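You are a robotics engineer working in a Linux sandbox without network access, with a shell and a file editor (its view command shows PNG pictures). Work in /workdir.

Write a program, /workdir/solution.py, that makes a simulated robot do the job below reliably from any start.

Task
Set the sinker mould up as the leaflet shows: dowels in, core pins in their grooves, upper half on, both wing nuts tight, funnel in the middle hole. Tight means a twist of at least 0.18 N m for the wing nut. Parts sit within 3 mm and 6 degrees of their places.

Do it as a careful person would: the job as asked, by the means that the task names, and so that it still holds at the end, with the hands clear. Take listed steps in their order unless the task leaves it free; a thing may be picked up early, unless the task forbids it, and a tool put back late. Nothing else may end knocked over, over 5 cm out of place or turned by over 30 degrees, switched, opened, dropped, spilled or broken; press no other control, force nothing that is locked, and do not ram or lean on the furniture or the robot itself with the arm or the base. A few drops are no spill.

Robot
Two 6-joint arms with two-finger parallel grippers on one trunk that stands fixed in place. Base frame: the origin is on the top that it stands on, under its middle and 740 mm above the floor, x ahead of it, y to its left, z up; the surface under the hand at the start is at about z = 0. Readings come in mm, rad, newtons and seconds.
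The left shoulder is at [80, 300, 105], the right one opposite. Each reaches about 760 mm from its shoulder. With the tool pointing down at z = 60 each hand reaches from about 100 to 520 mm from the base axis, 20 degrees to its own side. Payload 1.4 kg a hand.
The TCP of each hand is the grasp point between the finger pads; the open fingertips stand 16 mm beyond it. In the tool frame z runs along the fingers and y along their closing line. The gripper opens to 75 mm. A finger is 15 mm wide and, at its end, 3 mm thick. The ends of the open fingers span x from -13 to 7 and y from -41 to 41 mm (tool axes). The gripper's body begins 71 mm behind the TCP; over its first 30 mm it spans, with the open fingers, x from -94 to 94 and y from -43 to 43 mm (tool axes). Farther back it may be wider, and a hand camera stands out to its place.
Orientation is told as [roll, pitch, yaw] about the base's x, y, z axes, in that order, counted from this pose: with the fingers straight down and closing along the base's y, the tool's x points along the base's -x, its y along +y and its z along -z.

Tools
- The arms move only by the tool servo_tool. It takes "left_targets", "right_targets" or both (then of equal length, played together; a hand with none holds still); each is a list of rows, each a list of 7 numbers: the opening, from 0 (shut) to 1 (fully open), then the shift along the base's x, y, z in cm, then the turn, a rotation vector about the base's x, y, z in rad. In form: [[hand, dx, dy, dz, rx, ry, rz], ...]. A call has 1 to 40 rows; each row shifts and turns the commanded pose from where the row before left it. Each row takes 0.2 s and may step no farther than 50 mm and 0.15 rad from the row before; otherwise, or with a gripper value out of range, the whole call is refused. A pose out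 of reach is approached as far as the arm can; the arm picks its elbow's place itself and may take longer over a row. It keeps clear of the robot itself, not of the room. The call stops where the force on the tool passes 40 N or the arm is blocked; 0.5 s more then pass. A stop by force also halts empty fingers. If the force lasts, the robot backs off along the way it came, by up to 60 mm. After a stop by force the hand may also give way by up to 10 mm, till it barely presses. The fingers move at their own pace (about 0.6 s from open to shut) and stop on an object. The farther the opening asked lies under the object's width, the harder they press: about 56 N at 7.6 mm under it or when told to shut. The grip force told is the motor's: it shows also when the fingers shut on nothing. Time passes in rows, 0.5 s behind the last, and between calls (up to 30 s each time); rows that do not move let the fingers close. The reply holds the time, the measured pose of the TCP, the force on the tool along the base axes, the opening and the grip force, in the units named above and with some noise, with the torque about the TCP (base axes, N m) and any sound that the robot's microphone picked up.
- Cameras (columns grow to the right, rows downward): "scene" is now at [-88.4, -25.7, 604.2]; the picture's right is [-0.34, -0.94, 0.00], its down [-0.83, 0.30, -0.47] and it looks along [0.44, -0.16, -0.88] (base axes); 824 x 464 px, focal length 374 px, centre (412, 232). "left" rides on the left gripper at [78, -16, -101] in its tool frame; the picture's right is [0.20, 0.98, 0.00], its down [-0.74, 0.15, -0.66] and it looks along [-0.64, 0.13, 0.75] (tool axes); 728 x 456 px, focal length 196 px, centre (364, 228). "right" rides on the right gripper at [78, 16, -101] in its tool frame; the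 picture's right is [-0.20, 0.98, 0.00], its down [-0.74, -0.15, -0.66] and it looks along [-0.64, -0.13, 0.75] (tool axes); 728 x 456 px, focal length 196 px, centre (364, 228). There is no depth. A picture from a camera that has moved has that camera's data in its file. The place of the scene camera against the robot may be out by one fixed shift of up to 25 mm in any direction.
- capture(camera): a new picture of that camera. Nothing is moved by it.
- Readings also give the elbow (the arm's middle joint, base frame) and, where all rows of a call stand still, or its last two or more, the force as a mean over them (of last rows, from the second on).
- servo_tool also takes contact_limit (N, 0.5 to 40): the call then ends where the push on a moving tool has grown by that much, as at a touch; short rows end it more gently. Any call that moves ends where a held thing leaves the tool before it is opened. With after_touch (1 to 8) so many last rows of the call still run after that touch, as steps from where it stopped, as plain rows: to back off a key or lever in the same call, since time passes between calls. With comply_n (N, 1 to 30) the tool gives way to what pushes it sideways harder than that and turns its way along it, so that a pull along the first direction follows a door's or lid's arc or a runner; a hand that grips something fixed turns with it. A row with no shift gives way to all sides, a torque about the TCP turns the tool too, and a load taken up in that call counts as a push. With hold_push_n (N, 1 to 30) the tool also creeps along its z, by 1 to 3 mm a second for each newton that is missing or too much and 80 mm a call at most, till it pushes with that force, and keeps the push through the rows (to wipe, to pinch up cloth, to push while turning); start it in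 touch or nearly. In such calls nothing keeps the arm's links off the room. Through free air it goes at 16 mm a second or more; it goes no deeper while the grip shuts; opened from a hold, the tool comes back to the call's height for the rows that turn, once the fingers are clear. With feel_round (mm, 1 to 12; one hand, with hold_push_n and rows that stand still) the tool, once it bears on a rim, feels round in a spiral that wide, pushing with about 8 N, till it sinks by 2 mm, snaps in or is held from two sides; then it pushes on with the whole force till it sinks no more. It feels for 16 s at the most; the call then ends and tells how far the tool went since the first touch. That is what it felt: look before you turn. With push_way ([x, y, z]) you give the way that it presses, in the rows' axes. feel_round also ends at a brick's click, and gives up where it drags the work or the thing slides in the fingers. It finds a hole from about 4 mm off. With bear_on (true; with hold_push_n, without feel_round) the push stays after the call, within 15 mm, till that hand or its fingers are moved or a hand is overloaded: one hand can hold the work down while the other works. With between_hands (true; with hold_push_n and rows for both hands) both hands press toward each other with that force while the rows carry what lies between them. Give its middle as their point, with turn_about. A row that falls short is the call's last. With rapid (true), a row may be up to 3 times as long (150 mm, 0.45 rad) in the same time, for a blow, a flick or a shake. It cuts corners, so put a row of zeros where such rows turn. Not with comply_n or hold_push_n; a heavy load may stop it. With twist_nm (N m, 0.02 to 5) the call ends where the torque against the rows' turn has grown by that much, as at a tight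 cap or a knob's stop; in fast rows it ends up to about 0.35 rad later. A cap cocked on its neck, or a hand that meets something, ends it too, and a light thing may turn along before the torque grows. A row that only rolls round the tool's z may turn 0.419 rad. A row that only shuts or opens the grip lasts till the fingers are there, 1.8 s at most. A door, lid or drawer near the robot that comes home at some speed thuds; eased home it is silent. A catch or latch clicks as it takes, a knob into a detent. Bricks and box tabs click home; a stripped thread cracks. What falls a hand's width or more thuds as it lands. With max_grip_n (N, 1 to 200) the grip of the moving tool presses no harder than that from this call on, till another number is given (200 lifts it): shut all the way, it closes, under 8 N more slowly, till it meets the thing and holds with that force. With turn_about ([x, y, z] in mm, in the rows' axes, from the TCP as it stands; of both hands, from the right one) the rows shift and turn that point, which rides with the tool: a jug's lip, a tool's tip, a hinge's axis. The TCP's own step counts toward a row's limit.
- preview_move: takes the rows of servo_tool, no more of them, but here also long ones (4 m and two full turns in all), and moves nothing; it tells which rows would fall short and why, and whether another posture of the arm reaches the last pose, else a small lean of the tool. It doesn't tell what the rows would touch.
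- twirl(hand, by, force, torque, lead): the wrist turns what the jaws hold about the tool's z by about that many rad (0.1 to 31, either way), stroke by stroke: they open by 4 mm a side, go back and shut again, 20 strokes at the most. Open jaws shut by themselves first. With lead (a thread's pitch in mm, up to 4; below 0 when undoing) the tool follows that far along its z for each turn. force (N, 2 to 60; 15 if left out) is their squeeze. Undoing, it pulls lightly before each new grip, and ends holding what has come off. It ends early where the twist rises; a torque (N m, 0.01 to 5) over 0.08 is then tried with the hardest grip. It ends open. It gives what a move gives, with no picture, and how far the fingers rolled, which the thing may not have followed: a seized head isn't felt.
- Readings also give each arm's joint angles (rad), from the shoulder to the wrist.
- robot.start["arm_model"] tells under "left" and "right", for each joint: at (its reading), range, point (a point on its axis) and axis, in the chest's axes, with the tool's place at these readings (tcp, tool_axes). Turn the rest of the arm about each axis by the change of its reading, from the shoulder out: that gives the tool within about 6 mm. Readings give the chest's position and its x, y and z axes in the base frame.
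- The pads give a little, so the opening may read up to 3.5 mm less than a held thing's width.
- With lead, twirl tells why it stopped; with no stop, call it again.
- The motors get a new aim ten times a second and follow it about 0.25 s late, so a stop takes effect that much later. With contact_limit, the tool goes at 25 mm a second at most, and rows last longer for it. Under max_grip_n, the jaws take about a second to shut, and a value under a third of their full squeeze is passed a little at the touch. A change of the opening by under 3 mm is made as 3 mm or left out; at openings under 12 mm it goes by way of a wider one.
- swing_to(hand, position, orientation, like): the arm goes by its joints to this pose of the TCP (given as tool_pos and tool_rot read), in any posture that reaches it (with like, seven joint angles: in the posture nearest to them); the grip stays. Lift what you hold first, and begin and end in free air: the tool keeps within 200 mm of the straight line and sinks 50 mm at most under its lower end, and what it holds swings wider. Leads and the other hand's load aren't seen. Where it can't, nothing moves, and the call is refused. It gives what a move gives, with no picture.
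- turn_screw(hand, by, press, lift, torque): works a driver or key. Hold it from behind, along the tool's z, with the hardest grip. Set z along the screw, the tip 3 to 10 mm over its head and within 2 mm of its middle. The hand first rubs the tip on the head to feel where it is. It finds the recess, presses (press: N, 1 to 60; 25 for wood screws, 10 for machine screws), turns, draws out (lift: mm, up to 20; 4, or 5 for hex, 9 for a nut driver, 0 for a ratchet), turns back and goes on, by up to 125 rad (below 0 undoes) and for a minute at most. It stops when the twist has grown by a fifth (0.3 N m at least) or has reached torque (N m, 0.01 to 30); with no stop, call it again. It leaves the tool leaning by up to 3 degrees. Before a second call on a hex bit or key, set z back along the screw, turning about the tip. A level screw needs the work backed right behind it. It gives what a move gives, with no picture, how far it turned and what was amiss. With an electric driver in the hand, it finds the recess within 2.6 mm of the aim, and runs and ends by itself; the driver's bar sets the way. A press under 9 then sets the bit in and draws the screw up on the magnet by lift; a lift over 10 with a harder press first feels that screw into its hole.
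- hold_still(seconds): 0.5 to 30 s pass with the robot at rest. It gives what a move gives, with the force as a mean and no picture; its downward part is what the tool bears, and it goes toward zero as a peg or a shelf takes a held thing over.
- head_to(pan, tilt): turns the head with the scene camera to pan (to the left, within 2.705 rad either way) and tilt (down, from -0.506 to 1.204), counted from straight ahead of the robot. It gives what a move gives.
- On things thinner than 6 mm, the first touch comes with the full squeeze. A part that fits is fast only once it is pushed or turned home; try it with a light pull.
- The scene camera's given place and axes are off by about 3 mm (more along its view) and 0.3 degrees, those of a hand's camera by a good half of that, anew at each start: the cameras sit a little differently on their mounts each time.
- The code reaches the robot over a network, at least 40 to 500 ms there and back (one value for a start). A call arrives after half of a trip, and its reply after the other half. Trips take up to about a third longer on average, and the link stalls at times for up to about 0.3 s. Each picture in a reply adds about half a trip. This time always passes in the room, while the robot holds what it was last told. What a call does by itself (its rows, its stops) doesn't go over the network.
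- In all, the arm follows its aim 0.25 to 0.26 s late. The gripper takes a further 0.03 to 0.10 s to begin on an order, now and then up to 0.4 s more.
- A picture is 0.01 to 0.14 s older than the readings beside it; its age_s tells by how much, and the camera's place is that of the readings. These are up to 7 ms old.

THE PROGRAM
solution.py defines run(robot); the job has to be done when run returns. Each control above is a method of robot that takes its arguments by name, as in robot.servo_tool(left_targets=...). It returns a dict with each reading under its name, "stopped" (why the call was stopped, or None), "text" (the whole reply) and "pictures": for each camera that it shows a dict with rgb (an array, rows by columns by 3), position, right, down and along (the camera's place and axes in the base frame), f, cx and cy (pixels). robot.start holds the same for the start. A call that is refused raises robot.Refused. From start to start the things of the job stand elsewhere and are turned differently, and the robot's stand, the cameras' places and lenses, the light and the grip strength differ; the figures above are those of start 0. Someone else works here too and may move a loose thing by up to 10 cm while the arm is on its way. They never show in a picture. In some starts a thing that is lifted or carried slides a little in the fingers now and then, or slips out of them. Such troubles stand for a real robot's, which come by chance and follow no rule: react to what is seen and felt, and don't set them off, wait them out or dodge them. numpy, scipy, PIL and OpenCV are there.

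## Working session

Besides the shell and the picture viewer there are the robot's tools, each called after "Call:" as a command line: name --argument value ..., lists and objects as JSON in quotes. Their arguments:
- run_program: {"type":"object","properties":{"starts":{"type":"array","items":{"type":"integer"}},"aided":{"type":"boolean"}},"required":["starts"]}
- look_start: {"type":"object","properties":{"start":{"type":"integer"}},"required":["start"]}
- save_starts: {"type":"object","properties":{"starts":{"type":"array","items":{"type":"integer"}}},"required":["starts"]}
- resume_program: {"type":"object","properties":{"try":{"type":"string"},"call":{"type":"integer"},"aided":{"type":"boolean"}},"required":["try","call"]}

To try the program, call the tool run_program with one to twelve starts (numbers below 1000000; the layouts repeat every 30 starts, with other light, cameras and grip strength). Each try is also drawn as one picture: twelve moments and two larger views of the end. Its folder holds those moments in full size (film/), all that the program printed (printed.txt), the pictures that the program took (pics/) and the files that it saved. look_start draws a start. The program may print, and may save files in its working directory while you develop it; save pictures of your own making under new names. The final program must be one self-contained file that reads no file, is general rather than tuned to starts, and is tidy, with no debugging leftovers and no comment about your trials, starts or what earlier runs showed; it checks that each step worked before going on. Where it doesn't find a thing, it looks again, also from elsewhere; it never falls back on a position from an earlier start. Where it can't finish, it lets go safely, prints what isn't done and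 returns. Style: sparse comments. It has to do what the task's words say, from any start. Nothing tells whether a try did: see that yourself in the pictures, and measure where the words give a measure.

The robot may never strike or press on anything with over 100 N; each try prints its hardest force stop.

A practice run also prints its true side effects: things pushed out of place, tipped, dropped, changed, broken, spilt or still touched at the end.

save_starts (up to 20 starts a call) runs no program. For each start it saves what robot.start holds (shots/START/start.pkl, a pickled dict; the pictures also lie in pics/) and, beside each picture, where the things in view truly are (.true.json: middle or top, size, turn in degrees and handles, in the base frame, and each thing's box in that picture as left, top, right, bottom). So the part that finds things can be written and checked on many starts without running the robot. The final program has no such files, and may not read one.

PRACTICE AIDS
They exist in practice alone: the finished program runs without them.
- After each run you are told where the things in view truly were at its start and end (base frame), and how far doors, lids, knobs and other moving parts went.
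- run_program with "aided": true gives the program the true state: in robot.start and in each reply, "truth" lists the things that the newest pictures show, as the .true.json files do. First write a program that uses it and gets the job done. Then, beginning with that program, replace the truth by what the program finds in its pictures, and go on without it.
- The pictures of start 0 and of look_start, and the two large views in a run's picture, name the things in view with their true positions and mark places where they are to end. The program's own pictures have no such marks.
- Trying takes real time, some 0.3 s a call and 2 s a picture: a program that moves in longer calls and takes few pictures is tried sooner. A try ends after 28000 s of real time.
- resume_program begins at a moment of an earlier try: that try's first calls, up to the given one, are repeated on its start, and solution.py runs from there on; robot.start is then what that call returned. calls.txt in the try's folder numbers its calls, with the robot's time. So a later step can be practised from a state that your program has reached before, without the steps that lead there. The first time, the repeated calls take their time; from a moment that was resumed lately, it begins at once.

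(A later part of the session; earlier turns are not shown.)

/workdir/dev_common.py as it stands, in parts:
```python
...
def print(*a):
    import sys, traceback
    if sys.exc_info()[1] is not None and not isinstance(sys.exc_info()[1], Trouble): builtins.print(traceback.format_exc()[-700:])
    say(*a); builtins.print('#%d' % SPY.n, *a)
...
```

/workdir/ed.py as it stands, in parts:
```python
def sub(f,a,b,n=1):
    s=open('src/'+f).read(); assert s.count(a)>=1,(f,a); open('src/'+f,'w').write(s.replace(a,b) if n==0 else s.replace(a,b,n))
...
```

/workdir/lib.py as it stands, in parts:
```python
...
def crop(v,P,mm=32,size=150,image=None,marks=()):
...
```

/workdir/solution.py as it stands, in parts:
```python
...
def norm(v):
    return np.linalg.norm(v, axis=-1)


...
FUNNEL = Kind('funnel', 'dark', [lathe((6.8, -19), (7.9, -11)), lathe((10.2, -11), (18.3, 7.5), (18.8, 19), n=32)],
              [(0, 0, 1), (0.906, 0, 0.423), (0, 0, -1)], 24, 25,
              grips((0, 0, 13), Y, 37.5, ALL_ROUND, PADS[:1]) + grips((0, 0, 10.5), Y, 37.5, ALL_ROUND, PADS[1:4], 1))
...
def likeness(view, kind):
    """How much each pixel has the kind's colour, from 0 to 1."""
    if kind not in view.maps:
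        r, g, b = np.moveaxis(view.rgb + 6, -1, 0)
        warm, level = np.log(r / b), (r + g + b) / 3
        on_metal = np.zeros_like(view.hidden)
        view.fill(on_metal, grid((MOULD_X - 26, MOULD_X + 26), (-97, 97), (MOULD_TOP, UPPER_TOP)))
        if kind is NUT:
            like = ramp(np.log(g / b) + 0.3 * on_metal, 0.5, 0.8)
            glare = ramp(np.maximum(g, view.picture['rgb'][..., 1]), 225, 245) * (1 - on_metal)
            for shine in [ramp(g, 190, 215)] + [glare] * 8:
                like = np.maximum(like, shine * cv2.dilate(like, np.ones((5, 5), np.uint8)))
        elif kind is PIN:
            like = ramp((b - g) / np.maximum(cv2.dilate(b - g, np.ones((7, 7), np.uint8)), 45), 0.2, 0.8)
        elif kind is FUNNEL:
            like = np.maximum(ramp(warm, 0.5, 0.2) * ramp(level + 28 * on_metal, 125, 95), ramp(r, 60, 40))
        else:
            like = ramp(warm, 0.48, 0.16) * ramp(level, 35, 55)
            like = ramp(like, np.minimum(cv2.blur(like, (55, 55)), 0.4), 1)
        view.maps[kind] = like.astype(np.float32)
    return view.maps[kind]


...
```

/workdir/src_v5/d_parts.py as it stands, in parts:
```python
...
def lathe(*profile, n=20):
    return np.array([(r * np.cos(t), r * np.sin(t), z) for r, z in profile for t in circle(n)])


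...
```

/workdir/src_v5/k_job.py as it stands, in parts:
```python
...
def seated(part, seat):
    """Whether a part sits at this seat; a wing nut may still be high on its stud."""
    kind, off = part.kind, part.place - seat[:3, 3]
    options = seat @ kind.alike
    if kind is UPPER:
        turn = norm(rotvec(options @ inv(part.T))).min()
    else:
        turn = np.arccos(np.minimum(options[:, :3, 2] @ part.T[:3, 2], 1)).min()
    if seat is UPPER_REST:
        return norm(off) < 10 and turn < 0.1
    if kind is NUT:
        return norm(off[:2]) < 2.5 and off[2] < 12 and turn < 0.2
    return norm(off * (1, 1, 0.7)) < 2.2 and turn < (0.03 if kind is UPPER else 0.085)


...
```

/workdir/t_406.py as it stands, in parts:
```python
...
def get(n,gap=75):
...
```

```bash
cd /workdir; cat src/d_parts.py; cat src/c_board.py; grep -h "examine.*funnel\|confirm.*funnel" runs/0[56]0*/notes.txt | tail -60
```

```text
# ---------------------------------------------------------------- the loose parts; each has its axis along z

def lathe(*profile, n=20):
    return np.array([(r * np.cos(t), r * np.sin(t), z) for r, z in profile for t in circle(n)])


def skin(piece, step):
    """Points about a step apart on a convex piece."""
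    faces = ConvexHull(piece).equations
    P = grid(*(np.linspace(a, b, int((b - a) / step) + 2) for a, b in zip(piece.min(0), piece.max(0))))
    height = P @ faces[:, :3].T + faces[:, 3]
    face, height = faces[height.argmax(1), :3], height.max(1)
    return (P - height[:, None] * face)[abs(height) < 0.45 * step]


def resting(pieces, up):
    """The pose in which a part lies on z = 0 with this direction of its own upward."""
    R = about(Y, np.pi) if up[2] < -0.99 else swing(unit(up), Z)
    return pose(R, (0, 0, -(np.vstack(pieces) @ R.T)[:, 2].min()))


def degrees(first, last, step):
    return np.radians(np.arange(first, last + step / 2, step))


def grips(anchor, closing, width, leans, pads, cost=0.0):
    """Tool poses in a part's frame, with a point (x, z) of the pad at the anchor, leaning about the closing line."""
    return [(pose(swing(Y, closing) @ about(Y, lean) @ DOWN, anchor) @ pose(p=(-x, 0, -z)), width, cost + extra)
            for lean in leans for x, z, extra in pads]


class Kind:
    """Convex pieces, resting poses, symmetries and grips of one sort of part."""

    def __init__(self, name, colour, pieces, ups, spins, force, holds, ends=1):
        self.name, self.colour, self.pieces, self.force = name, colour, pieces, force
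        self.mistaken = ('grey', 'dark', 'blue') if colour in ('grey', 'dark') else (colour,)
        self.points = np.vstack(pieces)
        self.radius, self.mark = norm(self.points).max(), -27.5 * Z * (colour == 'blue')
        self.cloud = np.vstack([skin(piece, 4 + self.radius / 10) for piece in pieces])
        self.rests = [resting(pieces, vec(*up)) for up in ups]
        self.round, self.sure = spins > 2, 0.45 if name in ('dowel', 'core pin') else 0.55
        self.alike = np.array([pose(about(X, a) @ about(Z, b)) for a in circle(ends) for b in circle(spins)])
        self.grips, self.widths, self.costs = (np.array(column) for column in zip(*holds))


PADS = [(0, 7, 0.0), (0, 9.5, 0.3), (1.5, 10, 0.5), (-1.5, 10, 0.5), (2, 11.5, 1.2), (-2, 11.5, 1.2)]
ALL_ROUND = degrees(-180, 172.5, 7.5)
WING = vec((6.5, -9), (13, -6.5), (19.5, 1.5), (19.5, 4), (17.5, 9.5), (14.5, 10.5), (10, 8.5), (6.5, 1.5))

DOWEL = Kind('dowel', 'grey', [lathe((5, -14), (6, -13), (6, 13), (5, 14))], [(0, 0, 1), (1, 0, 0)], 24, 60,
             grips((0, 0, 6.5), Y, 12, degrees(-90, 90, 7.5), PADS) +
             grips((0, 0, 9), Y, 12, degrees(-90, 90, 7.5), PADS, 0.4), ends=2)
FUNNEL = Kind('funnel', 'dark', [lathe((6.8, -19), (7.9, -11)), lathe((10.2, -11), (18.3, 7.5), (18.8, 19), n=32)],
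              [(0, 0, 1), (0.906, 0, 0.423), (0, 0, -1)], 24, 25,
              grips((0, 0, 13), Y, 37.5, ALL_ROUND, PADS[:1]) + grips((0, 0, 10.5), Y, 37.5, ALL_ROUND, PADS[1:4], 1))
NUT = Kind('wing nut', 'brass', [lathe((7.8, -10.5), (6.3, 1.5))] +
           [np.array([(s * x, y, z) for x, z in WING for y in (-1.5, 1.5)]) for s in (1, -1)],
           [(0, 0, 1), (0, 1, 0), (0, 0.848, -0.53), (0, 0, -1)], 2, 25,
           grips((0, 0, 3.5), X, 39, ALL_ROUND, PADS))
PIN = Kind('core pin', 'blue', [lathe((6, -41.5), (7, -40.5), (7, -13.5)), lathe((6, -13.5), (6, -7.5)),
                                lathe((2.5, -7.5), (2.5, 41.5), n=12)], [(0.998, 0, -0.06)], 36, 60,
           [grip for z, cost in ((-23, 0), (-20.5, 0.3)) for grip in grips(
               (0, 0, z), Y, 14, np.r_[degrees(-130, -50, 10), degrees(50, 130, 10)], [(0, 9, 0), (0, 11, 0.3)], cost)])
UPPER = Kind('upper half', 'grey', [grid((-28, 28), (-99, 99), (-9, 9))], [(0, 0, 1)], 2, 200,
             grips((0, 0, 4), X, 56, degrees(-30, 30, 7.5), [(0, 11, 0)]))


SEATS = {DOWEL: [pose(p=(x, y, MOULD_TOP + 2)) for x, y in DOWEL_HOLES],
         PIN: [pose(about(Y, np.pi / 2), (-81.3, y, MOULD_TOP)) for y in GROOVES],
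         UPPER: [UPPER_SEAT],
         NUT: [pose(p=(x, y, UPPER_TOP + 10.5)) for x, y in STUDS],
         FUNNEL: [pose(p=(MOULD_X, 0, UPPER_TOP + 8))]}
STORED = {PIN: [pose(about(Y, np.pi / 2), (x, y, 28)) for x, y in PIN_RESTS], UPPER: [UPPER_REST]}


def homes(kind):
    """The poses in which the fixtures can hold a part of this kind."""
    heights = {DOWEL: (0, 5, 10), UPPER: (0, 8, 16, 24, 32), NUT: (0, 3.5, 7, 12)}.get(kind, [0])
    return STORED.get(kind, []) + [shifted(seat, z * Z) @ pose(about(Z, yaw)) for seat in SEATS[kind] for z in heights
                                   for yaw in (degrees(0, 165, 15) if kind is NUT else [0])]


class Part:
    def __init__(self, kind, T):
        self.kind, self.T, self.views = kind, T, []
        self.handled = self.tight = self.done = False
        self.refusals, self.groove, self.doubted = 0, None, None

    @property
    def place(self):
        return self.T[:3, 3]

    @property
    def mark(self):
        return apply(self.T, self.kind.mark)


# ---------------------------------------------------------------- what the hands must keep clear of

def hand_cloud(gap):
    """Points on the hand's surface, in the tool frame."""
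    points = []
    for z in (14, 9, 4, -2, -8, -14, -20, -27, -34, -41, -48, -56):
        thick, back = (np.interp(-z, -FINGER[:, 0], FINGER[:, k]) for k in (1, 2))
        for x in np.linspace(7, back, int((7 - back) / (4 if z > 0 else 8)) + 2):
            outer = gap / 2 + 1.2 + thick * np.interp(x, (back, 0), (0.6, 1))
            points += [(x, s * y, z) for s in (1, -1) for y in (gap / 2, outer)]
    body = grid(np.linspace(-94, 12, 9), np.linspace(-56, 56, 9), [-62])
    rails = np.vstack([grid([-94], np.linspace(-56, 56, 9), (-76, -90, -105)), grid((-44, 12), (-57, 57), (-80, -105))])
    camera = grid((20, 35, 50, 65, 80, 95), (-29, -15, 0, 15, 29), (-97, -120))
    wrist = lathe((42, -130), (45, -165), (80, -185), (80, -215), n=12) - 44 * X
    return np.vstack([points, body, rails, camera, wrist])


class Relief:
    """The height of everything on the table, also widened by several radii."""

    RADII, REACH = (0, 2, 4, 7, 11, 16), np.array([420, 560])

    def __init__(self, solids, leaflet):
        height = np.zeros(2 * self.REACH, np.float32)
        for P in sorted(solids, key=lambda P: P[:, 2].max()):
            hull = cv2.convexHull(np.round((P[:, :2] + self.REACH)[:, ::-1] * 4).astype(np.int32))
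            cv2.fillConvexPoly(height, hull, float(max(P[:, 2].max(), 0)), shift=2)
        if leaflet is not None:
            L = np.float32(inv(leaflet) @ pose(p=(*-self.REACH, 0)))
            x, y = np.indices(height.shape, np.float32, sparse=True)
            deep, across = (x * row[0] + row[3] + y * row[1] for row in L[:2])
            sheet = np.where((deep > -3) & (abs(across) < 215), np.minimum(deep * 1.45 + 10, 270), 0)
            height = np.maximum(height, sheet.astype(np.float32))
        self.maps = np.repeat(height[None], len(self.RADII), 0)
        for k in range(self.RADII[-1]):
            height = cv2.dilate(height, cv2.getStructuringElement((cv2.MORPH_CROSS, cv2.MORPH_RECT)[k % 2], (3, 3)))
            if k + 1 in self.RADII:
                self.maps[self.RADII.index(k + 1)] = height

    def cell(self, P):
        i, j = (np.clip(P[..., k] + self.REACH[k] + 0.5, 0, 2 * self.REACH[k] - 1).astype(np.int32) for k in (0, 1))
        return i * self.maps[0].shape[1] + j

    def height(self, P, radius=0):
        return self.maps[self.RADII.index(radius)].take(self.cell(P))

    def headroom(self, T, cloud, radii):
        """For each radius, the cloud's least height over what lies that near; more is asked far from the TCP."""
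        out, far = np.zeros((len(radii), len(T))), norm(cloud) > 60
        layers = [self.RADII.index(r) + far * (0 < r < 7) * (self.RADII.index(7) - self.RADII.index(r)) for r in radii]
        cloud, slack = np.float32(cloud), np.float32(0.05 * np.maximum(norm(cloud) - 45, 0))
        for k in range(0, len(T), 300):
            P = np.float32(T[k:k + 300, :3, :3]) @ cloud.T + np.float32(T[k:k + 300, :3, 3:])
            cell, z = self.cell(np.moveaxis(P, 1, 2)), P[:, 2] - slack
            out[:, k:k + 300] = [np.min(z - self.maps.take(cell + layer * self.maps[0].size), -1) for layer in layers]
        return out


def corners(solid):
    T, half = solid
    return apply(T, grid((-1, 1), (-1, 1), (-1, 1)) * half)


# The casting board's own frame: origin on the table under its middle, x away from the robot, y to the left.
BOARD_TOP, MOULD_TOP, UPPER_TOP, STUD_TOP, MOULD_X = 14.0, 52.0, 70.0, 84.0, -60.0
DOWEL_HOLES = [vec(MOULD_X - 16 * s, 68 * s) for s in (-1, 1)]
STUDS = [vec(MOULD_X, 85 * s) for s in (-1, 1)]
GROOVES = [-49.5, -16.5, 16.5, 49.5]
PIN_RESTS = [(x, y) for x in (-73, 42) for y in (160, 210)]
UPPER_REST = pose(p=(65, 0, 30))
UPPER_SEAT = pose(p=(MOULD_X, 0, MOULD_TOP + 9))


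def board_edges():
    edges = rectangle(-147, 147, -262, 262, 13.5, MAT_ON_WOOD, (50, 90))
    edges += rectangle(-125.9, -22.5, -117.4, 117.4, 29.7, DARK_ON_MAT, (20, 40), -1)
    edges += rectangle(-125.9, -22.5, -117.4, 117.4, 13.5, DARK_ON_MAT, (20, 40), 1)
    edges += rectangle(50, 100, -210, -160, 25.9, WOOD_ON_MAT, (12, 12))
    edges += ellipse((75, -185, 25.9), 8.5, 8.5, -WOOD_ON_MAT)
    edges += rectangle(-105, -65, -235, -145, 24, WOOD_ON_MAT, (10, 22))
    for y in (-165, -215):
        edges += ellipse((-85, y, 24), 6.6, 6.6, -WOOD_ON_MAT)
    for y in (-66, 66):
        edges += rectangle(30, 100, y - 3, y + 3, 21, WOOD_ON_MAT, (20, 0), -1)
    for y in (-165, -232):
        edges += ellipse((-5, y, 21.5), 3.2, 3.2, WOOD_ON_MAT, 8)
    return edges


def mould_edges():
    edges = rectangle(MOULD_X - 28.2, MOULD_X + 28.2, -99.2, 99.2, MOULD_TOP, BRIGHT, (14, 44))
    for y in GROOVES:
        edges += ellipse((-62, y, MOULD_TOP), 16.4, 9.3, DARK, 24, 0.9)
    return edges


def upper_edges():
    edges = rectangle(-28.2, 28.2, -99.2, 99.2, 9, METAL_ON_MAT, (14, 44)) + ellipse((0, 0, 9), 8.1, 8.1, DARK)
    for s in (1, -1):
        edges += ellipse((-16 * s, 68 * s, 9), 6.1, 6.1, DARK) + ellipse((0, 85 * s, 9), 4.3, 4.3, DARK)
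    return edges


def fixtures():
    """What stands fixed on the board, as boxes with their sorts."""
    metal = [box(-126, -22, -118, 118, 0, 29.7), box(MOULD_X - 28, MOULD_X + 28, -99, 99, 0, MOULD_TOP),
             box(-122, -116, -64, 64, 0, 45), box(MOULD_X - 14, MOULD_X + 14, -116, 116, 0, 41)]
    studs = [box(x - 4, x + 4, y - 4, y + 4, MOULD_TOP, STUD_TOP) for x, y in STUDS]
    wood = [box(-150, 150, -265, 265, -20, BOARD_TOP), box(50, 100, -210, -160, 0, 25.9),
            box(-105, -65, -235, -145, 0, 24)]
    for x, y in PIN_RESTS:
        wood += [box(x - 39, x - 33, y - 10.5, y + 10.5, 0, 28), box(x + 27.5, x + 33.5, y - 6, y + 6, 0, 28)]
    wood += [box(30, 100, y - 3, y + 3, 0, 21) for y in (-66, 66)]
    wood += [box(-8, -2, y - 3, y + 3, 0, 21.5) for y in (-165, -232)]
    return [(solid, sort) for solids, sort in ((metal, 'grey'), (studs, 'stud'), (wood, 'wood')) for solid in solids]
#37 examine funnel 0.77 [ 143.1 -163.1   33.1] t0 | err [ 0.1 -0.1  0.1] t0
#1141 examine funnel 0.83 [-61.   -1.1  77. ] t1 | err [-0.  -1.1 -1. ] t0
#1143 examine funnel 0.82 [-61.8  -0.1  78.5] t2 | err [-0.8 -0.1  0.5] t0
#1147 confirm funnel 0.77 [-62.   -0.6  78.5] t2 | err [-1.  -0.6  0.5] t0 [-0.2 -0.4 -0. ]
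#35 examine funnel 0.84 [ -18.9 -214.    33. ] t0 | err [ 0.1 -0.   0. ] t0
#37 examine funnel 0.82 [ -19.  -214.1   33. ] t0 | err [-0.  -0.1  0. ] t0
#1209 examine funnel 0.83 [-59.7  -1.4  76.5] t1 | err [ 0.3 -1.4 -1.5] t0
#1211 examine funnel 0.81 [-60.6  -1.   79.1] t3 | err [-0.6 -1.   1.1] t0
#1215 confirm funnel 0.78 [-61.   -0.2  78.7] t2 | err [-1.  -0.2  0.7] t0 [-0.3  0.8 -0.4]
#33 examine funnel 0.81 [144.  -36.3  33.1] t0 | err [-0.  -0.3  0.1] t0
#35 examine funnel 0.80 [144.3 -36.   32.9] t0 | err [ 0.3  0.  -0.1] t0
#815 examine funnel 0.90 [-59.9   2.6  76.8] t2 | err [ 1.1  1.6 -1.2] t0
#817 examine funnel 0.84 [-60.7   0.4  79. ] t1 | err [ 0.3 -0.6  1. ] t0
#821 confirm funnel 0.80 [-60.9   0.4  78.7] t2 | err [ 0.1 -0.6  0.7] t0 [-0.2  0.  -0.3]
#33 examine funnel 0.89 [ -74.  -298.5   14.2] t65 | err [0.  0.5 0.2] t65
#35 examine funnel 0.86 [ -74.2 -298.7   14.4] t65 | err [-0.2  0.3  0.4] t65
#849 examine funnel 0.87 [-60.5   1.8  76.6] t2 | err [ 1.5  1.8 -1.4] t0
#851 examine funnel 0.81 [-61.8  -1.2  79.2] t2 | err [ 0.2 -1.2  1.2] t0
#886 examine funnel 0.89 [-59.9   1.5  76.6] t1 | err [ 1.1  1.5 -1.4] t0
#888 examine funnel 0.83 [-60.8   0.9  78.8] t2 | err [0.2 0.9 0.8] t0
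#892 confirm funnel 0.78 [-61.5   0.1  78.2] t2 | err [-0.5  0.1  0.2] t0 [-0.6 -0.9 -0.6]
#35 examine funnel 0.85 [ 143.3 -163.    33. ] t0 | err [ 0.3 -0.   0. ] t0
#37 examine funnel 0.83 [ 143.1 -163.2   33.1] t0 | err [ 0.1 -0.2  0.1] t0
#834 examine funnel 0.89 [-60.1  -1.5  76.9] t1 | err [ 0.9 -1.5 -1.1] t0
#836 examine funnel 0.86 [-60.9  -0.3  78.3] t1 | err [ 0.1 -0.3  0.3] t0
#840 confirm funnel 0.84 [-61.3  -0.9  78.7] t2 | err [-0.3 -0.9  0.7] t0 [-0.4 -0.6  0.4]
#35 examine funnel 0.82 [ -18.9 -214.1   33. ] t0 | err [ 0.1 -0.1  0. ] t0
#37 examine funnel 0.83 [ -19.  -214.1   33. ] t0 | err [-0.  -0.1  0. ] t0
#780 examine funnel 0.82 [ -34.1 -203.    28.2] t65 | err [-0.1  0.  -0.8] t66
#782 examine funnel 0.81 [ -34.  -203.2   28.2] t65 | err [-0.  -0.2 -0.8] t66
#808 examine funnel 0.89 [-59.9  -1.2  76.8] t1 | err [ 0.1 -1.2 -1.2] t0
#810 examine funnel 0.86 [-60.5  -0.3  78.5] t1 | err [-0.5 -0.3  0.5] t0
#821 confirm funnel 0.80 [-61.2  -0.1  78.2] t3 | err [-1.2 -0.1  0.2] t0 [-0.7  0.2 -0.3]
#35 examine funnel 0.76 [ 143.5 -162.9   33. ] t0 | err [ 0.5  0.1 -0. ] t0
#37 examine funnel 0.75 [ 143.3 -163.1   33.1] t0 | err [ 0.3 -0.1  0.1] t0
#887 examine funnel 0.86 [-59.9  -2.2  76. ] t1 | err [ 1.1 -1.2 -2. ] t0
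#889 examine funnel 0.84 [-61.   -1.5  78.8] t2 | err [ 0.  -0.5  0.8] t0
#893 confirm funnel 0.80 [-61.2  -1.8  79.3] t3 | err [-0.2 -0.8  1.3] t0 [-0.2 -0.3  0.5]
#35 examine funnel 0.80 [ -18.9 -214.    33. ] t0 | err [0.1 0.  0. ] t0
#37 examine funnel 0.81 [ -19.  -214.    33.1] t0 | err [ 0.  -0.   0.1] t0
#1047 examine funnel 0.82 [-60.1  -0.4  77.4] t3 | err [-0.1 -0.4 -0.6] t0
#1049 examine funnel 0.83 [-60.6   0.1  78.5] t3 | err [-0.6  0.1  0.5] t0
#1053 confirm funnel 0.77 [-60.6  -0.1  78.4] t3 | err [-0.6 -0.1  0.4] t0 [-0.  -0.2 -0.1]
#33 examine funnel 0.81 [144.  -36.5  33.1] t0 | err [-0.  -0.5  0.1] t0
#35 examine funnel 0.79 [144.3 -36.   32.9] t0 | err [ 0.3 -0.  -0.1] t0
#811 examine funnel 0.91 [-59.9   2.4  76.8] t1 | err [ 1.1  1.4 -1.2] t0
#813 examine funnel 0.82 [-60.9   0.5  79.3] t1 | err [ 0.1 -0.5  1.3] t0
#817 confirm funnel 0.82 [-61.3   0.3  78.9] t2 | err [-0.3 -0.7  0.9] t0 [-0.4 -0.2 -0.4]
#33 examine funnel 0.90 [ -74.1 -298.6   14.2] t65 | err [-0.1  0.4  0.2] t65
#35 examine funnel 0.86 [ -74.  -298.7   14.3] t65 | err [-0.   0.3  0.3] t65
#815 examine funnel 0.87 [-61.3   1.   77.9] t2 | err [-0.3 -0.  -0.1] t0
#817 examine funnel 0.82 [-61.3  -0.7  79.4] t3 | err [-0.3 -1.7  1.4] t0
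#821 confirm funnel 0.81 [-61.8   0.4  78.5] t2 | err [-0.8 -0.6  0.5] t0 [-0.4  1.  -0.9]
#823 examine funnel 0.87 [-60.3   1.8  77.1] t1 | err [ 0.7  0.8 -0.9] t0
#825 examine funnel 0.81 [-61.2   0.6  78.8] t1 | err [-0.2 -0.4  0.8] t0
#35 examine funnel 0.86 [ -19.  -214.1   33. ] t0 | err [ 0.  -0.1  0. ] t0
#37 examine funnel 0.87 [ -19.  -214.1   33. ] t0 | err [-0.  -0.1  0. ] t0
#916 examine funnel 0.90 [-59.7  -1.3  77.6] t1 | err [ 0.3 -1.3 -0.4] t0
#918 examine funnel 0.88 [-60.6  -0.5  78.7] t2 | err [-0.6 -0.5  0.7] t0
#922 confirm funnel 0.85 [-60.9  -0.4  78.6] t2 | err [-0.9 -0.4  0.6] t0 [-0.3  0.1 -0. ]
```

```bash
cd /workdir; cat src/f_hand.py; sed -n 800,860p runs/062_start406/calls.txt | cut -c1-200
```

```text
# ---------------------------------------------------------------- the arms

def as_rows(steps, opening):
    return [[float(x) for x in (opening, *(e[:3] / 10), *e[3:])] for e in steps]


def to_column(hands, T):
    """The level way from a pose to the nearer arm's column."""
    return min(((hand.foot() - T[:3, 3]) * (1, 1, 0) for hand in hands), key=norm)


def cramped(hands, T):
    return norm(to_column(hands, T)) < 200


class Hand:
    """One arm. Poses are true poses in the board's frame; the hand camera keeps the readings honest."""

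    SIGMA = np.r_[15, 15, 5, 0.02, 0.02, 0.03, [0.04] * 6, [0.005] * 6, 0.003, 0.003, 0.015, 0.03]

    def __init__(self, robot, side, base):
        self.robot, self.side, self.base = robot, side, base
        start = robot.start
        chest = pose(Rotation.from_matrix(np.array(start['chest axes']).T).as_matrix(), start['chest position'])
        self.chain = Chain(start['arm_model'][side], chest)
        self.take(start)
        self.opening, self.gains, self.parked = 1.0, np.ones(3), False
        self.told_mount = inv(self.read) @ camera_pose(start['pictures'][side])
        self.mount = self.told_mount
        self.errors, self.sightings = np.zeros(22), []
        self.fix, self.fix_q = np.zeros(6), self.q
        self.frame = base

    def take(self, reply):
        self.reply = reply
        R = Rotation.from_euler('xyz', reply[self.side + '_tool_rot']).as_matrix() @ DOWN
        self.read = pose(R, reply[self.side + '_tool_pos'])
        self.q = self.chain.ik(self.read)
        self.gap = reply[self.side + '_finger_gap']
        self.force = np.array(reply.get(self.side + '_mean force', reply[self.side + '_contact_force']))
        self.torque = np.array(reply[self.side + '_torque'])

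    # ---- from readings to the true pose

    def error_terms(self, q):
        """How each joint's error depends on the unknowns: offset, scale and sag."""
        upper, fore, tip = q[1], q[1] + q[2] - 0.24, q[1] + q[2] + q[3] - np.pi / 2
        hand = np.cos(tip) * np.sin(q[4])
        sag = np.zeros((6, 4))
        sag[1:5] = np.diag([5 * np.sin(upper) + 4 * np.sin(fore), 4 * np.sin(fore), hand + 0.5 * np.sin(tip),
                            np.sin(tip) * np.cos(q[4])])
        return np.c_[np.eye(6), np.diag(q - (0.5, 0.4, 1.5, 1.2, 1.57, 0)), sag]

    def model(self, q):
        return self.frame @ self.chain.fk(q + self.error_terms(q) @ self.errors[6:])

    def local_fix(self, q):
        return self.fix * np.exp(-np.sum((q - self.fix_q) ** 2) / 0.5)

    def pose_at(self, q):
        return nudged(self.model(q), self.local_fix(q))

    @property
    def T(self):
        return self.pose_at(self.q)

    def solve(self, T):
        """Joint readings that put the tool truly at T."""
        q = self.rough(T)
        for _ in range(3):
            q = self.chain.ik(inv(self.frame) @ nudged(T, -self.local_fix(q))) - self.error_terms(q) @ self.errors[6:]
        return q

    def rough(self, T):
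        """The same to a few millimetres, for many poses at once."""
        return self.chain.ik(inv(self.frame) @ T) - self.errors[6:12]

    def rough_pose(self, q):
        return self.frame @ self.chain.fk(q + self.errors[6:12])

    def margin(self, T):
        return self.chain.margin(self.rough(T))

    def learn(self, q, T, info, loaded):
        """Take in a sighting of the true tool pose, known with the given information. Gives its doubt in mm."""
        spread = np.linalg.inv(info + np.diag([1e-3] * 3 + [10] * 3))
        loose = np.diag([0.5] * 3 + [0.0025] * 3) ** 2
        if not loaded:
            self.sightings = self.sightings[-45:] + [(q, T, np.linalg.inv(spread + loose))]
            for _ in range(3):
                H, g = np.diag(self.SIGMA ** -2.0), -self.errors / self.SIGMA ** 2
                for qk, Tk, W in self.sightings:
                    terms, M = self.error_terms(qk), self.model(qk)
                    arm = np.kron(np.eye(2), self.frame[:3, :3]) @ self.chain.jacobian(qk + terms @ self.errors[6:])
                    foot = np.eye(6)
                    foot[:3, 3:] = np.cross(np.eye(3), M[:3, 3] - self.foot()).T
                    J, r = np.c_[foot, arm @ terms], gap_to(M, Tk)
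                    W = W / (1 + r @ W @ r / 30) if len(self.sightings) > 4 else W
                    H, g = H + J.T @ W @ J, g + J.T @ W @ r
                self.errors = self.errors + np.linalg.solve(H, g)
                self.frame = nudged(pose(p=self.foot()), self.errors[:6]) @ pose(p=-self.foot()) @ self.base
        loose = loose * (50 if loaded else 4)
        self.fix, self.fix_q = loose @ np.linalg.solve(loose + spread, gap_to(self.model(q), T)), q
        return np.sqrt(np.trace(spread[:3, :3]))

    def foot(self):
        return apply(self.base, self.chain.point[0])

    def outline(self):
        """Convex pieces that enclose the arm, for leaving it out of the head's pictures."""
        links = self.chain.links(self.q)
        joints = [apply(self.base @ L, p) for L, p in zip(links, [*self.chain.point[:4], self.chain.wrist])]
        joints = [joints[0] * (1, 1, 0), *joints[1:], apply(self.T, (-44, 0, -100))]
        ball = lathe((38, -38), (54, 0), (38, 38), n=10)
        cloud = apply(self.T, hand_cloud(self.gap))
        return [np.vstack([a + ball, b + ball]) for a, b in zip(joints, joints[1:])] + [cloud]

    def find_mount(self, pictures):
        """Place the camera on the hand by the outline of the open fingers."""
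        found = []
        for picture, gap in pictures:
            view = View(picture, self.told_mount)
            good, seen, _ = register(view, finger_edges(gap), (), (2.5, 0.002), (8, 5, 3, 2, 1.5))
            if good > 0.6 * seen:
                found.append(gap_to(self.told_mount, view.T))
        if found:
            self.mount = nudged(self.told_mount, np.median(found, axis=0))

    def look(self, marks, cover=(), loaded=False):
        """Take a picture and place it against the board's edges; cover lists what the hand carries."""
        edges, boxes, mat = marks
        view = View(self.robot.capture(camera=self.side)['pictures'][self.side], self.T @ self.mount)
        view.hide_hand(self.T, self.gap)
        bare, guess = view.hidden.copy(), view.T
        for piece in cover:
            view.fill(view.hidden, apply(self.T, piece))
        view.hidden = cv2.dilate(view.hidden, np.ones((3, 3), np.uint8))
        edges = edges[unit(guess[:3, 3] - edges.point)[:, 2] > 0.22]
        good, seen, H = register(view, edges, boxes, (4, 0.02), (6, 4, 2.5, 1.5))
        if len(self.sightings) < 3 or (seen > 100 and good < 0.5 * seen):
            first, view.T = (view.T, good, seen, H), guess
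            good, seen, H = search(view, edges, boxes, *((18, 0.05) if not self.sightings else (5, 0.025)))
            if good <= first[1] * (1.15 if self.sightings else 1):
                view.T, good, seen, H = first
        view.fit = good, seen
        T, view.doubt = view.T @ inv(self.mount), 2.0
        jump = norm(gap_to(self.T, T)[:3]) * (len(self.sightings) > 3)
        if good >= 25 and good >= seen * np.interp(jump, (1.5, 5), (0.5, 0.8)):
            lever = np.eye(6)
            lever[:3, 3:] = np.cross(np.eye(3), view.T[:3, 3] - T[:3, 3]).T
            view.doubt = min(self.learn(self.q, T, lever.T @ H @ lever, loaded), 2.0)
        view.T, view.tool = self.T @ self.mount, self.T
        view.jump = gap_to(guess @ inv(self.mount), self.T)
        self.gains = view.balance(mat[~blocked(view.T[:3, 3], mat, boxes)], self.gains)
        view.hidden = bare
        return view

    # ---- moving

    def clears(self, path, opening):
        """Whether the arm keeps clear of the robot itself on its way through these joint readings."""
        poses = self.chain.fk(np.vstack([self.q] + [np.linspace(a, b, 7)[1:] for a, b in zip([self.q] + path, path)]))
        rows = as_rows(gap_to(poses[:-1], poses[1:]), opening)
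        try:
            return 'fall short' not in self.robot.preview_move(**{self.side + '_targets': rows})['text']
        except self.robot.Refused:
            return False

    def send(self, steps, **options):
        rows = as_rows(steps, self.opening)
        for k in range(0, len(rows), 40):
            try:
                self.take(self.robot.servo_tool(**{self.side + '_targets': rows[k:k + 40]}, **options))
            except self.robot.Refused as refusal:
                raise Trouble('a move was refused: %s' % refusal)
            if self.reply['stopped']:
                return False
        return True

    def follow(self, path, pace=30.0, turn=0.13, rest=0, **options):
        """Make the steps that lead from the first of these joint readings through the others."""
        steps, last = [], self.chain.fk(path[0])
        for a, b in zip(path, path[1:]):
            n = 1
            while True:
                poses = np.array([last, *self.chain.fk(np.linspace(a, b, n + 1)[1:])])
                leg = gap_to(poses[:-1], poses[1:])
                excess = max(norm(leg[:, :3]).max() / pace, norm(leg[:, 3:]).max() / turn)
                if excess <= 1:
                    break
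                n = max(n + 1, int(n * excess))
            steps, last = steps + list(leg), poses[-1]
        return self.send(steps + [np.zeros(6)] * rest, **options)

    def through(self, poses, start=None, **options):
        """Move through true poses. Given a start, the steps count from there and leave any offset from it as it is."""
        path = [self.solve(T) for T in poses]
        if self.chain.margin(np.array(path)).min() < -0.1:
            raise NoWay('a move leaves the reach of the %s arm' % self.side)
        return self.follow([self.q if start is None else self.solve(start)] + path, 45.0, 0.148, **options)

    def straight(self, T, pace=12.0, **options):
        e = gap_to(self.T, T)
        n = int(max(norm(e[:3]) / pace, norm(e[3:]) / 0.1)) + 1
        return self.through([nudged(self.T, e * (i + 1) / n) for i in range(n)], **options)

    def step(self, T, way):
        """A short move that has to arrive. If it doesn't, the push is taken back before it builds up."""
        self.straight(T)
        short = (T - self.T)[:3, 3]
        say('#%d' % SPY.n, 'LAG', self.side[0], short.round(1), '%.1f' % (short @ way), self.force.round(1)) if short @ way > 5 else None
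        if short @ way > 11:
            self.straight(shifted(self.T, -short))
            raise Trouble('the %s hand is held up' % self.side)

    def glide(self, T, way, run=9.0, across=0.8, rounds=2):
        """Come to T along a way in short steps, which keeps the slack in the joints on one side."""
        for _ in range(rounds):
            self.step(shifted(T, -run * way), way)
            for left in (0.6 * run, 0.3 * run, 0):
                e = gap_to(self.T, shifted(T, -left * way))
                self.step(nudged(self.T, 0.75 * e + 0.25 * np.r_[e[:3] @ way * way, 0, 0, 0]), way)
            miss = T[:3, 3] - self.T[:3, 3]
            if norm(miss - miss @ way * way) < across:
                break

    def sink(self, depth, **options):
        """Go straight down, without correcting anything."""
        n = int(abs(depth) / 3) + 1
        return self.send([np.r_[-depth / n * self.frame[2, :3], 0, 0, 0]] * n + [np.zeros(6)] * 2, **options)

    def withdraw(self, distance):
        """Back away along the fingers, as far as the arm can."""
        for way in (distance, distance / 2):
            if self.margin(self.T @ pose(p=-way * Z)) > -0.05:
                return self.straight(self.T @ pose(p=-way * Z))
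        return False

    def grip(self, gap, force=None):
        self.opening = float(np.clip(gap / 75, 0, 1))
        self.send([np.zeros(6)] * 2, **({'max_grip_n': force} if force else {}))
800 1243.4 s servo_tool
801 1244.6 s servo_tool
802 1250.6 s servo_tool
803 1250.7 s capture
804 1251.7 s servo_tool
805 1253.1 s servo_tool
806 1254.6 s servo_tool
807 1255.8 s servo_tool
808 1257.0 s servo_tool
809 1258.2 s servo_tool
810 1259.4 s servo_tool
811 1260.8 s servo_tool
812 1260.9 s capture
813 1265.5 s servo_tool
814 1265.6 s capture
815 1271.3 s servo_tool
816 1274.5 s servo_tool
817 1274.6 s capture
818 1275.9 s servo_tool
819 1276.7 s servo_tool
820 1277.5 s servo_tool
821 1278.3 s servo_tool
822 1279.1 s servo_tool
823 1279.2 s capture
824 1281.2 s servo_tool
825 1281.3 s capture
826 1282.4 s servo_tool
827 1282.5 s capture
828 1286.7 s servo_tool
829 1286.8 s capture
830 1287.7 s servo_tool
831 1288.5 s servo_tool
832 1289.3 s servo_tool
833 1290.1 s servo_tool
834 1290.9 s servo_tool
835 1291.8 s servo_tool
836 1292.6 s servo_tool
837 1293.4 s servo_tool
838 1293.5 s capture
839 1294.4 s servo_tool
840 1295.2 s servo_tool
841 1296.0 s servo_tool
842 1296.8 s servo_tool
843 1297.6 s servo_tool
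844 1298.5 s servo_tool
845 1299.3 s servo_tool
846 1300.1 s servo_tool
847 1300.2 s capture
848 1301.1 s servo_tool
849 1301.9 s servo_tool
850 1302.7 s servo_tool
851 1303.5 s servo_tool
852 1305.3 s servo_tool
853 1307.3 s servo_tool
854 1308.2 s servo_tool
855 1309.0 s servo_tool
856 1309.8 s servo_tool
857 1310.6 s servo_tool
858 1310.7 s capture
859 1311.6 s servo_tool
860 1312.4 s servo_tool
```

```bash
cd /workdir; python3 - <<'E'
from ed import *
sub('k_job.py',"""    return norm(off * (1, 1, 0.7)) < 2.2 and turn""","""    if kind is FUNNEL:
        return norm(off[:2]) < 3.5 and abs(off[2]) < 3 and turn < 0.1
    return norm(off * (1, 1, 0.7)) < 2.2 and turn""")
E
./mk.sh dev_common.py; cat dev_common.py
```

```text
import pickle, time, builtins
OUT = []
PROFILE = False
cv2.setNumThreads(1)
CAP = 1700
def say(*a):
    OUT.append(' '.join(str(x) for x in a))
def print(*a):
    import sys, traceback
    if sys.exc_info()[1] is not None and not isinstance(sys.exc_info()[1], Trouble): builtins.print(traceback.format_exc()[-700:])
    say(*a); builtins.print('#%d' % SPY.n, *a)
np.set_printoptions(precision=2, suppress=True, linewidth=170)
DEG = vec(1, 1, 1, 57.3, 57.3, 57.3)
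LOG = []
NAMES = {'funnel': 'pouring funnel', 'wing nut': 'wing nut', 'dowel': 'steel dowel', 'core pin': 'core pin', 'upper half': 'upper mould half'}
class Spy:
    def __init__(self, robot):
        self.r, self.start, self.Refused, self.truth, self.n = robot, robot.start, robot.Refused, robot.start.get('truth', []), 0
        b = [t for t in self.truth if t['name'] == 'casting board']
        self.b = vec(*b[0]['centre'][:2], 0) if b else np.zeros(3)
    def __getattr__(self, name):
        def call(**kw):
            self.n += 1
            if self.n > CAP: raise RuntimeError('cap')
            r = getattr(self.r, name)(**kw)
            if name == 'preview_move':
                self.n += 0
                if 'fall short' in r['text']: say('   #%d' % self.n, 'PREVIEW', r['text'][:4], r['text'].split('short: ')[1][:75])
            elif name == 'capture': self.truth = r.get('truth', [])
            else:
                for l in r['text'].split('\n'):
                    if 'out of reach' in l: say('   #%d' % self.n, 'REACH', l[:10], l[-90:])
                if r.get('stopped') or 'sound' in r['text'].lower() or 'heard' in r['text'].lower(): say('   #%d' % self.n, name, 'STOP', r.get('stopped'), [l for l in r['text'].split('\n') if 'sound' in l.lower() or 'heard' in l.lower()])
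            return r
        return call
    def true(self, kind, p):
        c = [t for t in self.truth if t['name'] == NAMES[kind.name]]
        if not c: return None
        t = min(c, key=lambda t: norm(vec(*t['centre']) - self.b - p))
        return vec(*t['centre']) - self.b, t['tilt'], t['yaw']
SPY = None
def spy(robot):
    global SPY
    SPY = Spy(robot)
    return SPY
def flush():
    with open('log.pkl', 'ab') as f:
        while LOG: pickle.dump(LOG.pop(0), f)
def keep(view, tag='', **kw):
    flush()
    ok, jpg = cv2.imencode('.png', view.picture['rgb'])
    LOG.append(dict(pic=dict(view.picture, rgb=None), png=jpg, T=view.T, tool=view.tool, gap=getattr(view, 'gap', 0), tag=tag, n=SPY.n,
                    truth=[dict(t, centre=vec(*t['centre']) - SPY.b) for t in SPY.truth],
                    gains=view.rgb.sum((0, 1)) / view.picture['rgb'].sum((0, 1)), hidden=np.packbits(view.hidden > 0), **kw))
_look, _over = Bench.look, Bench.overview
def look(self, hand, *a, **k):
    v = _look(self, hand, *a, **k); keep(v, hand.side, parts=[(p.kind.name, p.T) for p in self.parts], fit=v.fit, jump=v.jump)
    if norm(v.jump[:3]) > 3 and len(hand.sightings) > 4 or v.doubt > 1.9: say('#%d' % SPY.n, 'JUMP', hand.side, (v.jump * DEG).round(1), v.fit, '%.1f' % v.doubt)
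    return v
def over(self):
    v = _over(self); keep(v, 'scene', base=self.base, leaflet=self.leaflet); return v
Bench.look, Bench.overview = look, over
def tilt(T): return np.degrees(np.arccos(np.clip(T[2, 2], -1, 1)))
def note(what, part, score=0, T=None, *more):
    if T is None: return say('#%d' % SPY.n, what, part.kind.name, 'none')
    t = SPY.true(part.kind, T[:3, 3])
    say('#%d' % SPY.n, what, part.kind.name, '%.2f' % score, T[:3, 3].round(1), 't%.0f' % tilt(T), '' if t is None else '| err %s t%s' % ((T[:3, 3] - t[0]).round(1), t[1]), *more)
def save():
    flush(); open('notes.txt', 'w').write('\n'.join(OUT) + '\n')
def state(tag, h, T=None):
    say('#%d' % SPY.n, tag, h.side[0], h.T[:3, 3].round(1) if T is None else (gap_to(T, h.T) * DEG).round(1), 'F', h.force.round(1), 'M', h.torque, 'gap', h.gap)
def show(T):
    return '%d,%d,%d y%d p%d r%d' % (*T[:3, 3], np.degrees(np.arctan2(-T[0, 1], T[1, 1])), np.degrees(np.arcsin(-T[2, 0])), np.degrees(np.arcsin(T[2, 1])))
def mark(c):
    LOG[-1].update(held=c.held, kind=c.kind.name, carry=id(c), width=c.move.width)
_run = run
def run(robot):
    robot = spy(robot)
    import cProfile, pstats, resource
    pr = cProfile.Profile(time.process_time) if PROFILE else None
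    try:
        pr.runcall(_run, robot) if pr else _run(robot)
    except Exception:
        import traceback; t = traceback.format_exc(); print('cap' if t.endswith('cap\n') else t[-600:])
    finally:
        say('RSS', resource.getrusage(0).ru_maxrss // 1000, 'CPU', int(time.process_time()))
        if pr: pr.dump_stats('prof.out')
        save()
```

Call:
run_program --starts '[406,405]' --aided true

```text
start 406: the program ran to its end; ended at 1267 s after 839 calls; force stops 0; side effects: none; picture: runs/064_start406/film.png
truly, at the start (base frame, mm): core pin middle [267.0, 210.0, 28.0], turned -90.0 degrees; core pin middle [267.0, 160.0, 28.0], turned -90.0 degrees; core pin middle [382.0, 210.0, 28.0], turned -90.0 degrees; core pin middle [382.0, 160.0, 28.0], turned -90.0 degrees; steel dowel middle [467.0, -212.0, 28.0], turned -19.0 degrees; steel dowel middle [170.0, -204.0, 14.0], turned 160.0 degrees; upper mould half middle [405.0, 0.0, 30.0], turned -90.0 degrees; pouring funnel middle [268.0, -295.0, 19.0], turned -71.0 degrees; wing nut middle [464.0, -129.0, 22.0], turned -47.0 degrees; wing nut middle [176.0, -123.0, 8.0], turned -77.0 degrees; mould leaflet middle [609.0, -57.0, 133.0], turned -89.0 degrees; casting board middle [340.0, 0.0, 14.0], turned -90.0 degrees; sinker mould middle [266.0, 0.0, 49.0], turned -90.0 degrees
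truly, at the end (base frame, mm): core pin middle [259.0, 16.0, 52.0], turned -90.0 degrees; core pin middle [259.0, -49.0, 52.0], turned -90.0 degrees; core pin middle [259.0, 50.0, 52.0], turned -90.0 degrees; core pin middle [259.0, -16.0, 52.0], turned -90.0 degrees; steel dowel middle [264.0, 68.0, 54.0], turned -21.0 degrees; upper mould half middle [280.0, -1.0, 61.0], turned -90.0 degrees; pouring funnel middle [280.0, 0.0, 78.0], turned -44.0 degrees; wing nut middle [280.0, 85.0, 81.0], turned -60.0 degrees; wing nut middle [280.0, -85.0, 81.0], turned 29.0 degrees
#839 The mould is set up.

start 405: the program ran to its end; ended at 1762 s after 1058 calls; force stops 0; side effects: none; picture: runs/064_start405/film.png
truly, at the start (base frame, mm): core pin middle [267.0, 210.0, 28.0], turned -90.0 degrees; core pin middle [267.0, 160.0, 28.0], turned -90.0 degrees; core pin middle [382.0, 210.0, 28.0], turned -90.0 degrees; core pin middle [382.0, 160.0, 28.0], turned -90.0 degrees; steel dowel middle [411.0, -251.0, 28.0], turned 124.0 degrees; steel dowel middle [150.0, -164.0, 14.0], turned -162.0 degrees; upper mould half middle [405.0, 0.0, 30.0], turned -90.0 degrees; pouring funnel middle [311.0, -293.0, 19.0], turned 118.0 degrees; wing nut middle [486.0, -4.0, 22.0], turned -38.0 degrees; wing nut middle [504.0, -208.0, 11.0], turned 101.0 degrees; casting board middle [340.0, 0.0, 14.0], turned -90.0 degrees; sinker mould middle [266.0, 0.0, 49.0], turned -90.0 degrees; mould leaflet middle [620.0, 0.0, 133.0], turned -90.0 degrees
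truly, at the end (base frame, mm): core pin middle [258.0, 16.0, 52.0], turned -90.0 degrees; core pin middle [258.0, -50.0, 52.0], turned -90.0 degrees; core pin middle [258.0, 49.0, 52.0], turned -91.0 degrees; core pin middle [258.0, -17.0, 52.0], turned -90.0 degrees; steel dowel middle [264.0, 68.0, 54.0], turned 79.0 degrees; upper mould half middle [279.0, -1.0, 61.0], turned -90.0 degrees; pouring funnel middle [279.0, 0.0, 78.0], turned 128.0 degrees; wing nut middle [280.0, -85.0, 81.0], turned -150.0 degrees; wing nut middle [280.0, 85.0, 81.0], turned -63.0 degrees
#1058 The mould is set up.
```

```bash
cd /workdir; grep -n "PLAN funnel" -A45 runs/064_start406/notes.txt | cut -c1-170; grep -c AGAIN runs/0[56]*/notes.txt | tr '\n' ' '
```

```text
293:PLAN funnel 5.4 right 37.5 -72,-295,39 y37 p7 r0 -> -60,0,96 y59 p7 r0 True
294-#801 refresh funnel 0.81 [ -72.2 -295.5   19.6] t1 | err [-0.2 -0.5  0.6] t0
295-#807 at grip 18.0 miss [ 0.1 -0.6 -0.8] shift [ 0.1 -0.1  0. ] roll -0
296-#808 shut 37 r [ 0.  -0.7 -0.9 -0.2  0.  -0. ] F [ 0.5 -0.2  0.5] M [0.   0.03 0.03] gap 36.9
297-#811 lifted funnel 0.00 [ -72.9 -296.3   35. ] t1 | err [ 0.1 -0.3  1. ] t1 [ 1.01  0.   19.91]
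298-#813 brought funnel 0.00 [-56.4   2.3 106.8] t0 | err [-0.4  0.3 -0.2] t1
299-#822 hover funnel 0.00 [-59.9   0.5  93.4] t0 | err [ 0.1 -0.5  0.4] t1 [0.1 0.5 1.4]
300-#823 sunk r [-0.4 -0.6  2.7 -0.1  0.1  0.2] F [ 0.2  0.6 -0.5] M [-0.02  0.01 -0.02] gap 36.9
301-#825 in funnel 0.00 [-60.3  -0.5  78.1] t0 | err [-0.3 -0.5  0.1] t1
302-#829 examine funnel 0.90 [-61.1  -1.1  78.9] t2 | err [-1.1 -1.1  0.9] t0
303-#831 examine funnel 0.85 [-60.8  -1.5  79. ] t3 | err [-0.8 -1.5  1. ] t0
304-#835 confirm core pin 0.76 [-82.1 -49.6  53.9] t89 | err [-1.1 -0.6  1.9] t90 [-1.8 -0.5  2.2]
305-#835 confirm core pin 0.73 [-81.8 -16.7  53.4] t90 | err [-0.8 -0.7  1.4] t90 [-0.6  0.2  2.3]
306-#835 confirm core pin 0.73 [-81.7  16.1  53.3] t90 | err [-0.7  0.1  1.3] t90 [-1.  -0.1  2.1]
307-#835 confirm core pin 0.73 [-81.6  49.4  52.9] t91 | err [-0.6 -0.6  0.9] t90 [-1.  -0.2  1.7]
308-#835 confirm wing nut 0.79 [-60.1 -84.9  81.7] t1 | err [-0.1  0.1  0.7] t0 [-0.2  0.   1.1]
309-#835 confirm wing nut 0.71 [-59.7  84.7  80.5] t3 | err [ 0.3 -0.3 -0.5] t0 [ 0.5 -0.  -0.2]
310-#835 confirm funnel 0.81 [-61.2  -1.2  78.7] t2 | err [-1.2 -1.2  0.7] t0 [-0.4  0.2 -0.3]
311-The mould is set up.
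312-RSS 497 CPU 66
runs/050_start348/notes.txt:0 runs/050_start361/notes.txt:0 runs/050_start363/notes.txt:0 runs/050_start377/notes.txt:2 runs/050_start378/notes.txt:0 runs/052_start381/notes.txt:0 runs/052_start382/notes.txt:0 runs/052_start385/notes.txt:0 runs/052_start386/notes.txt:0 runs/058_start6/notes.txt:0 runs/059_start6/notes.txt:0 runs/060_start301/notes.txt:0 runs/060_start348/notes.txt:0 runs/060_start361/notes.txt:0 runs/060_start363/notes.txt:0 runs/060_start377/notes.txt:1 runs/060_start391/notes.txt:0 runs/063_start1/notes.txt:0 runs/063_start15/notes.txt:0 runs/063_start17/notes.txt:0 runs/063_start21/notes.txt:0 runs/063_start23/notes.txt:0 runs/063_start3/notes.txt:0 runs/063_start405/notes.txt:0 runs/063_start8/notes.txt:0 runs/064_start405/notes.txt:3 runs/064_start406/notes.txt:0 
```

```bash
cd /workdir; cat > t_406b.py <<'E'
from t_406 import *
ims=[]
for n in (880,882,884,887,896,905,916,921,944,961,963,965,970,981,990,1029):
    v=get(n,37)
    print('   tool R z',v.tool[:3,2].round(3), 'x', v.tool[:3,0].round(3))
    v.e={'pic':v.picture}
    ims.append(crop(v,(-60,0,80) if n>884 else (-72,-295,25),45,300,marks=[lathe((8.3,70),n=40)+(-60,0,0)]))
cv2.imwrite('o.png',np.vstack([np.hstack(ims[i:i+4]) for i in range(0,16,4)]))
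E
python3 t_406b.py
```

```text
880 379 596 [-152.25 -344.1   136.77] tool [ -75.59 -295.76   45.51]
   tool R z [ 0.08  0.08 -0.99] x [-0.74 -0.67 -0.12]
882 377 597 [-151.57 -344.19  135.38] tool [ -75.43 -296.07   43.58]
   tool R z [ 0.08  0.08 -0.99] x [-0.74 -0.67 -0.11]
884 430 617 [-150.4  -343.9   152.12] tool [ -74.77 -296.     59.77]
   tool R z [ 0.07  0.08 -0.99] x [-0.74 -0.66 -0.11]
887 389 489 [-122.1   -73.5   223.21] tool [-62.84  -3.55 133.01]
   tool R z [ 0.06  0.11 -0.99] x [-0.5  -0.86 -0.13]
896 386 485 [-121.62  -72.73  205.71] tool [-62.71  -2.51 115.49]
   tool R z [ 0.06  0.11 -0.99] x [-0.5  -0.86 -0.13]
905 383 485 [-121.17  -71.39  206.75] tool [-62.59  -1.42 116.12]
   tool R z [ 0.06  0.11 -0.99] x [-0.5  -0.86 -0.12]
916 382 485 [-121.28  -71.29  205.87] tool [-62.56  -1.4  115.27]
   tool R z [ 0.06  0.11 -0.99] x [-0.5  -0.86 -0.12]
921 390 485 [-121.09  -71.98  206.37] tool [-62.33  -2.   115.86]
   tool R z [ 0.06  0.11 -0.99] x [-0.5  -0.86 -0.12]
944 365 468 [-123.36  -73.21  192.48] tool [-63.69  -2.77 102.93]
   tool R z [ 0.07  0.12 -0.99] x [-0.5  -0.86 -0.14]
961 420 522 [-134.82  -56.44  197.98] tool [-64.66  -2.96 104.39]
   tool R z [ 0.06  0.07 -1.  ] x [-0.67 -0.73 -0.09]
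963 434 537 [-134.83  -56.42  217.15] tool [-64.43  -2.69 123.88]
   tool R z [ 0.06  0.07 -1.  ] x [-0.67 -0.73 -0.09]
965 389 490 [-119.63  -70.95  220.64] tool [-60.55  -3.22 128.64]
   tool R z [ 0.06  0.09 -0.99] x [-0.51 -0.85 -0.11]
970 383 485 [-121.24  -73.33  207.58] tool [-62.72  -2.72 117.41]
   tool R z [ 0.06  0.11 -0.99] x [-0.49 -0.86 -0.13]
981 384 485 [-122.49  -73.54  206.44] tool [-63.82  -2.77 116.49]
   tool R z [ 0.06  0.12 -0.99] x [-0.49 -0.86 -0.13]
990 385 487 [-120.73  -74.28  208.46] tool [-61.98  -4.33 117.93]
   tool R z [ 0.06  0.11 -0.99] x [-0.5  -0.86 -0.12]
1029 372 476 [-123.04  -76.05  194.06] tool [-63.91  -5.43 104.29]
   tool R z [ 0.07  0.12 -0.99] x [-0.5  -0.86 -0.13]
```

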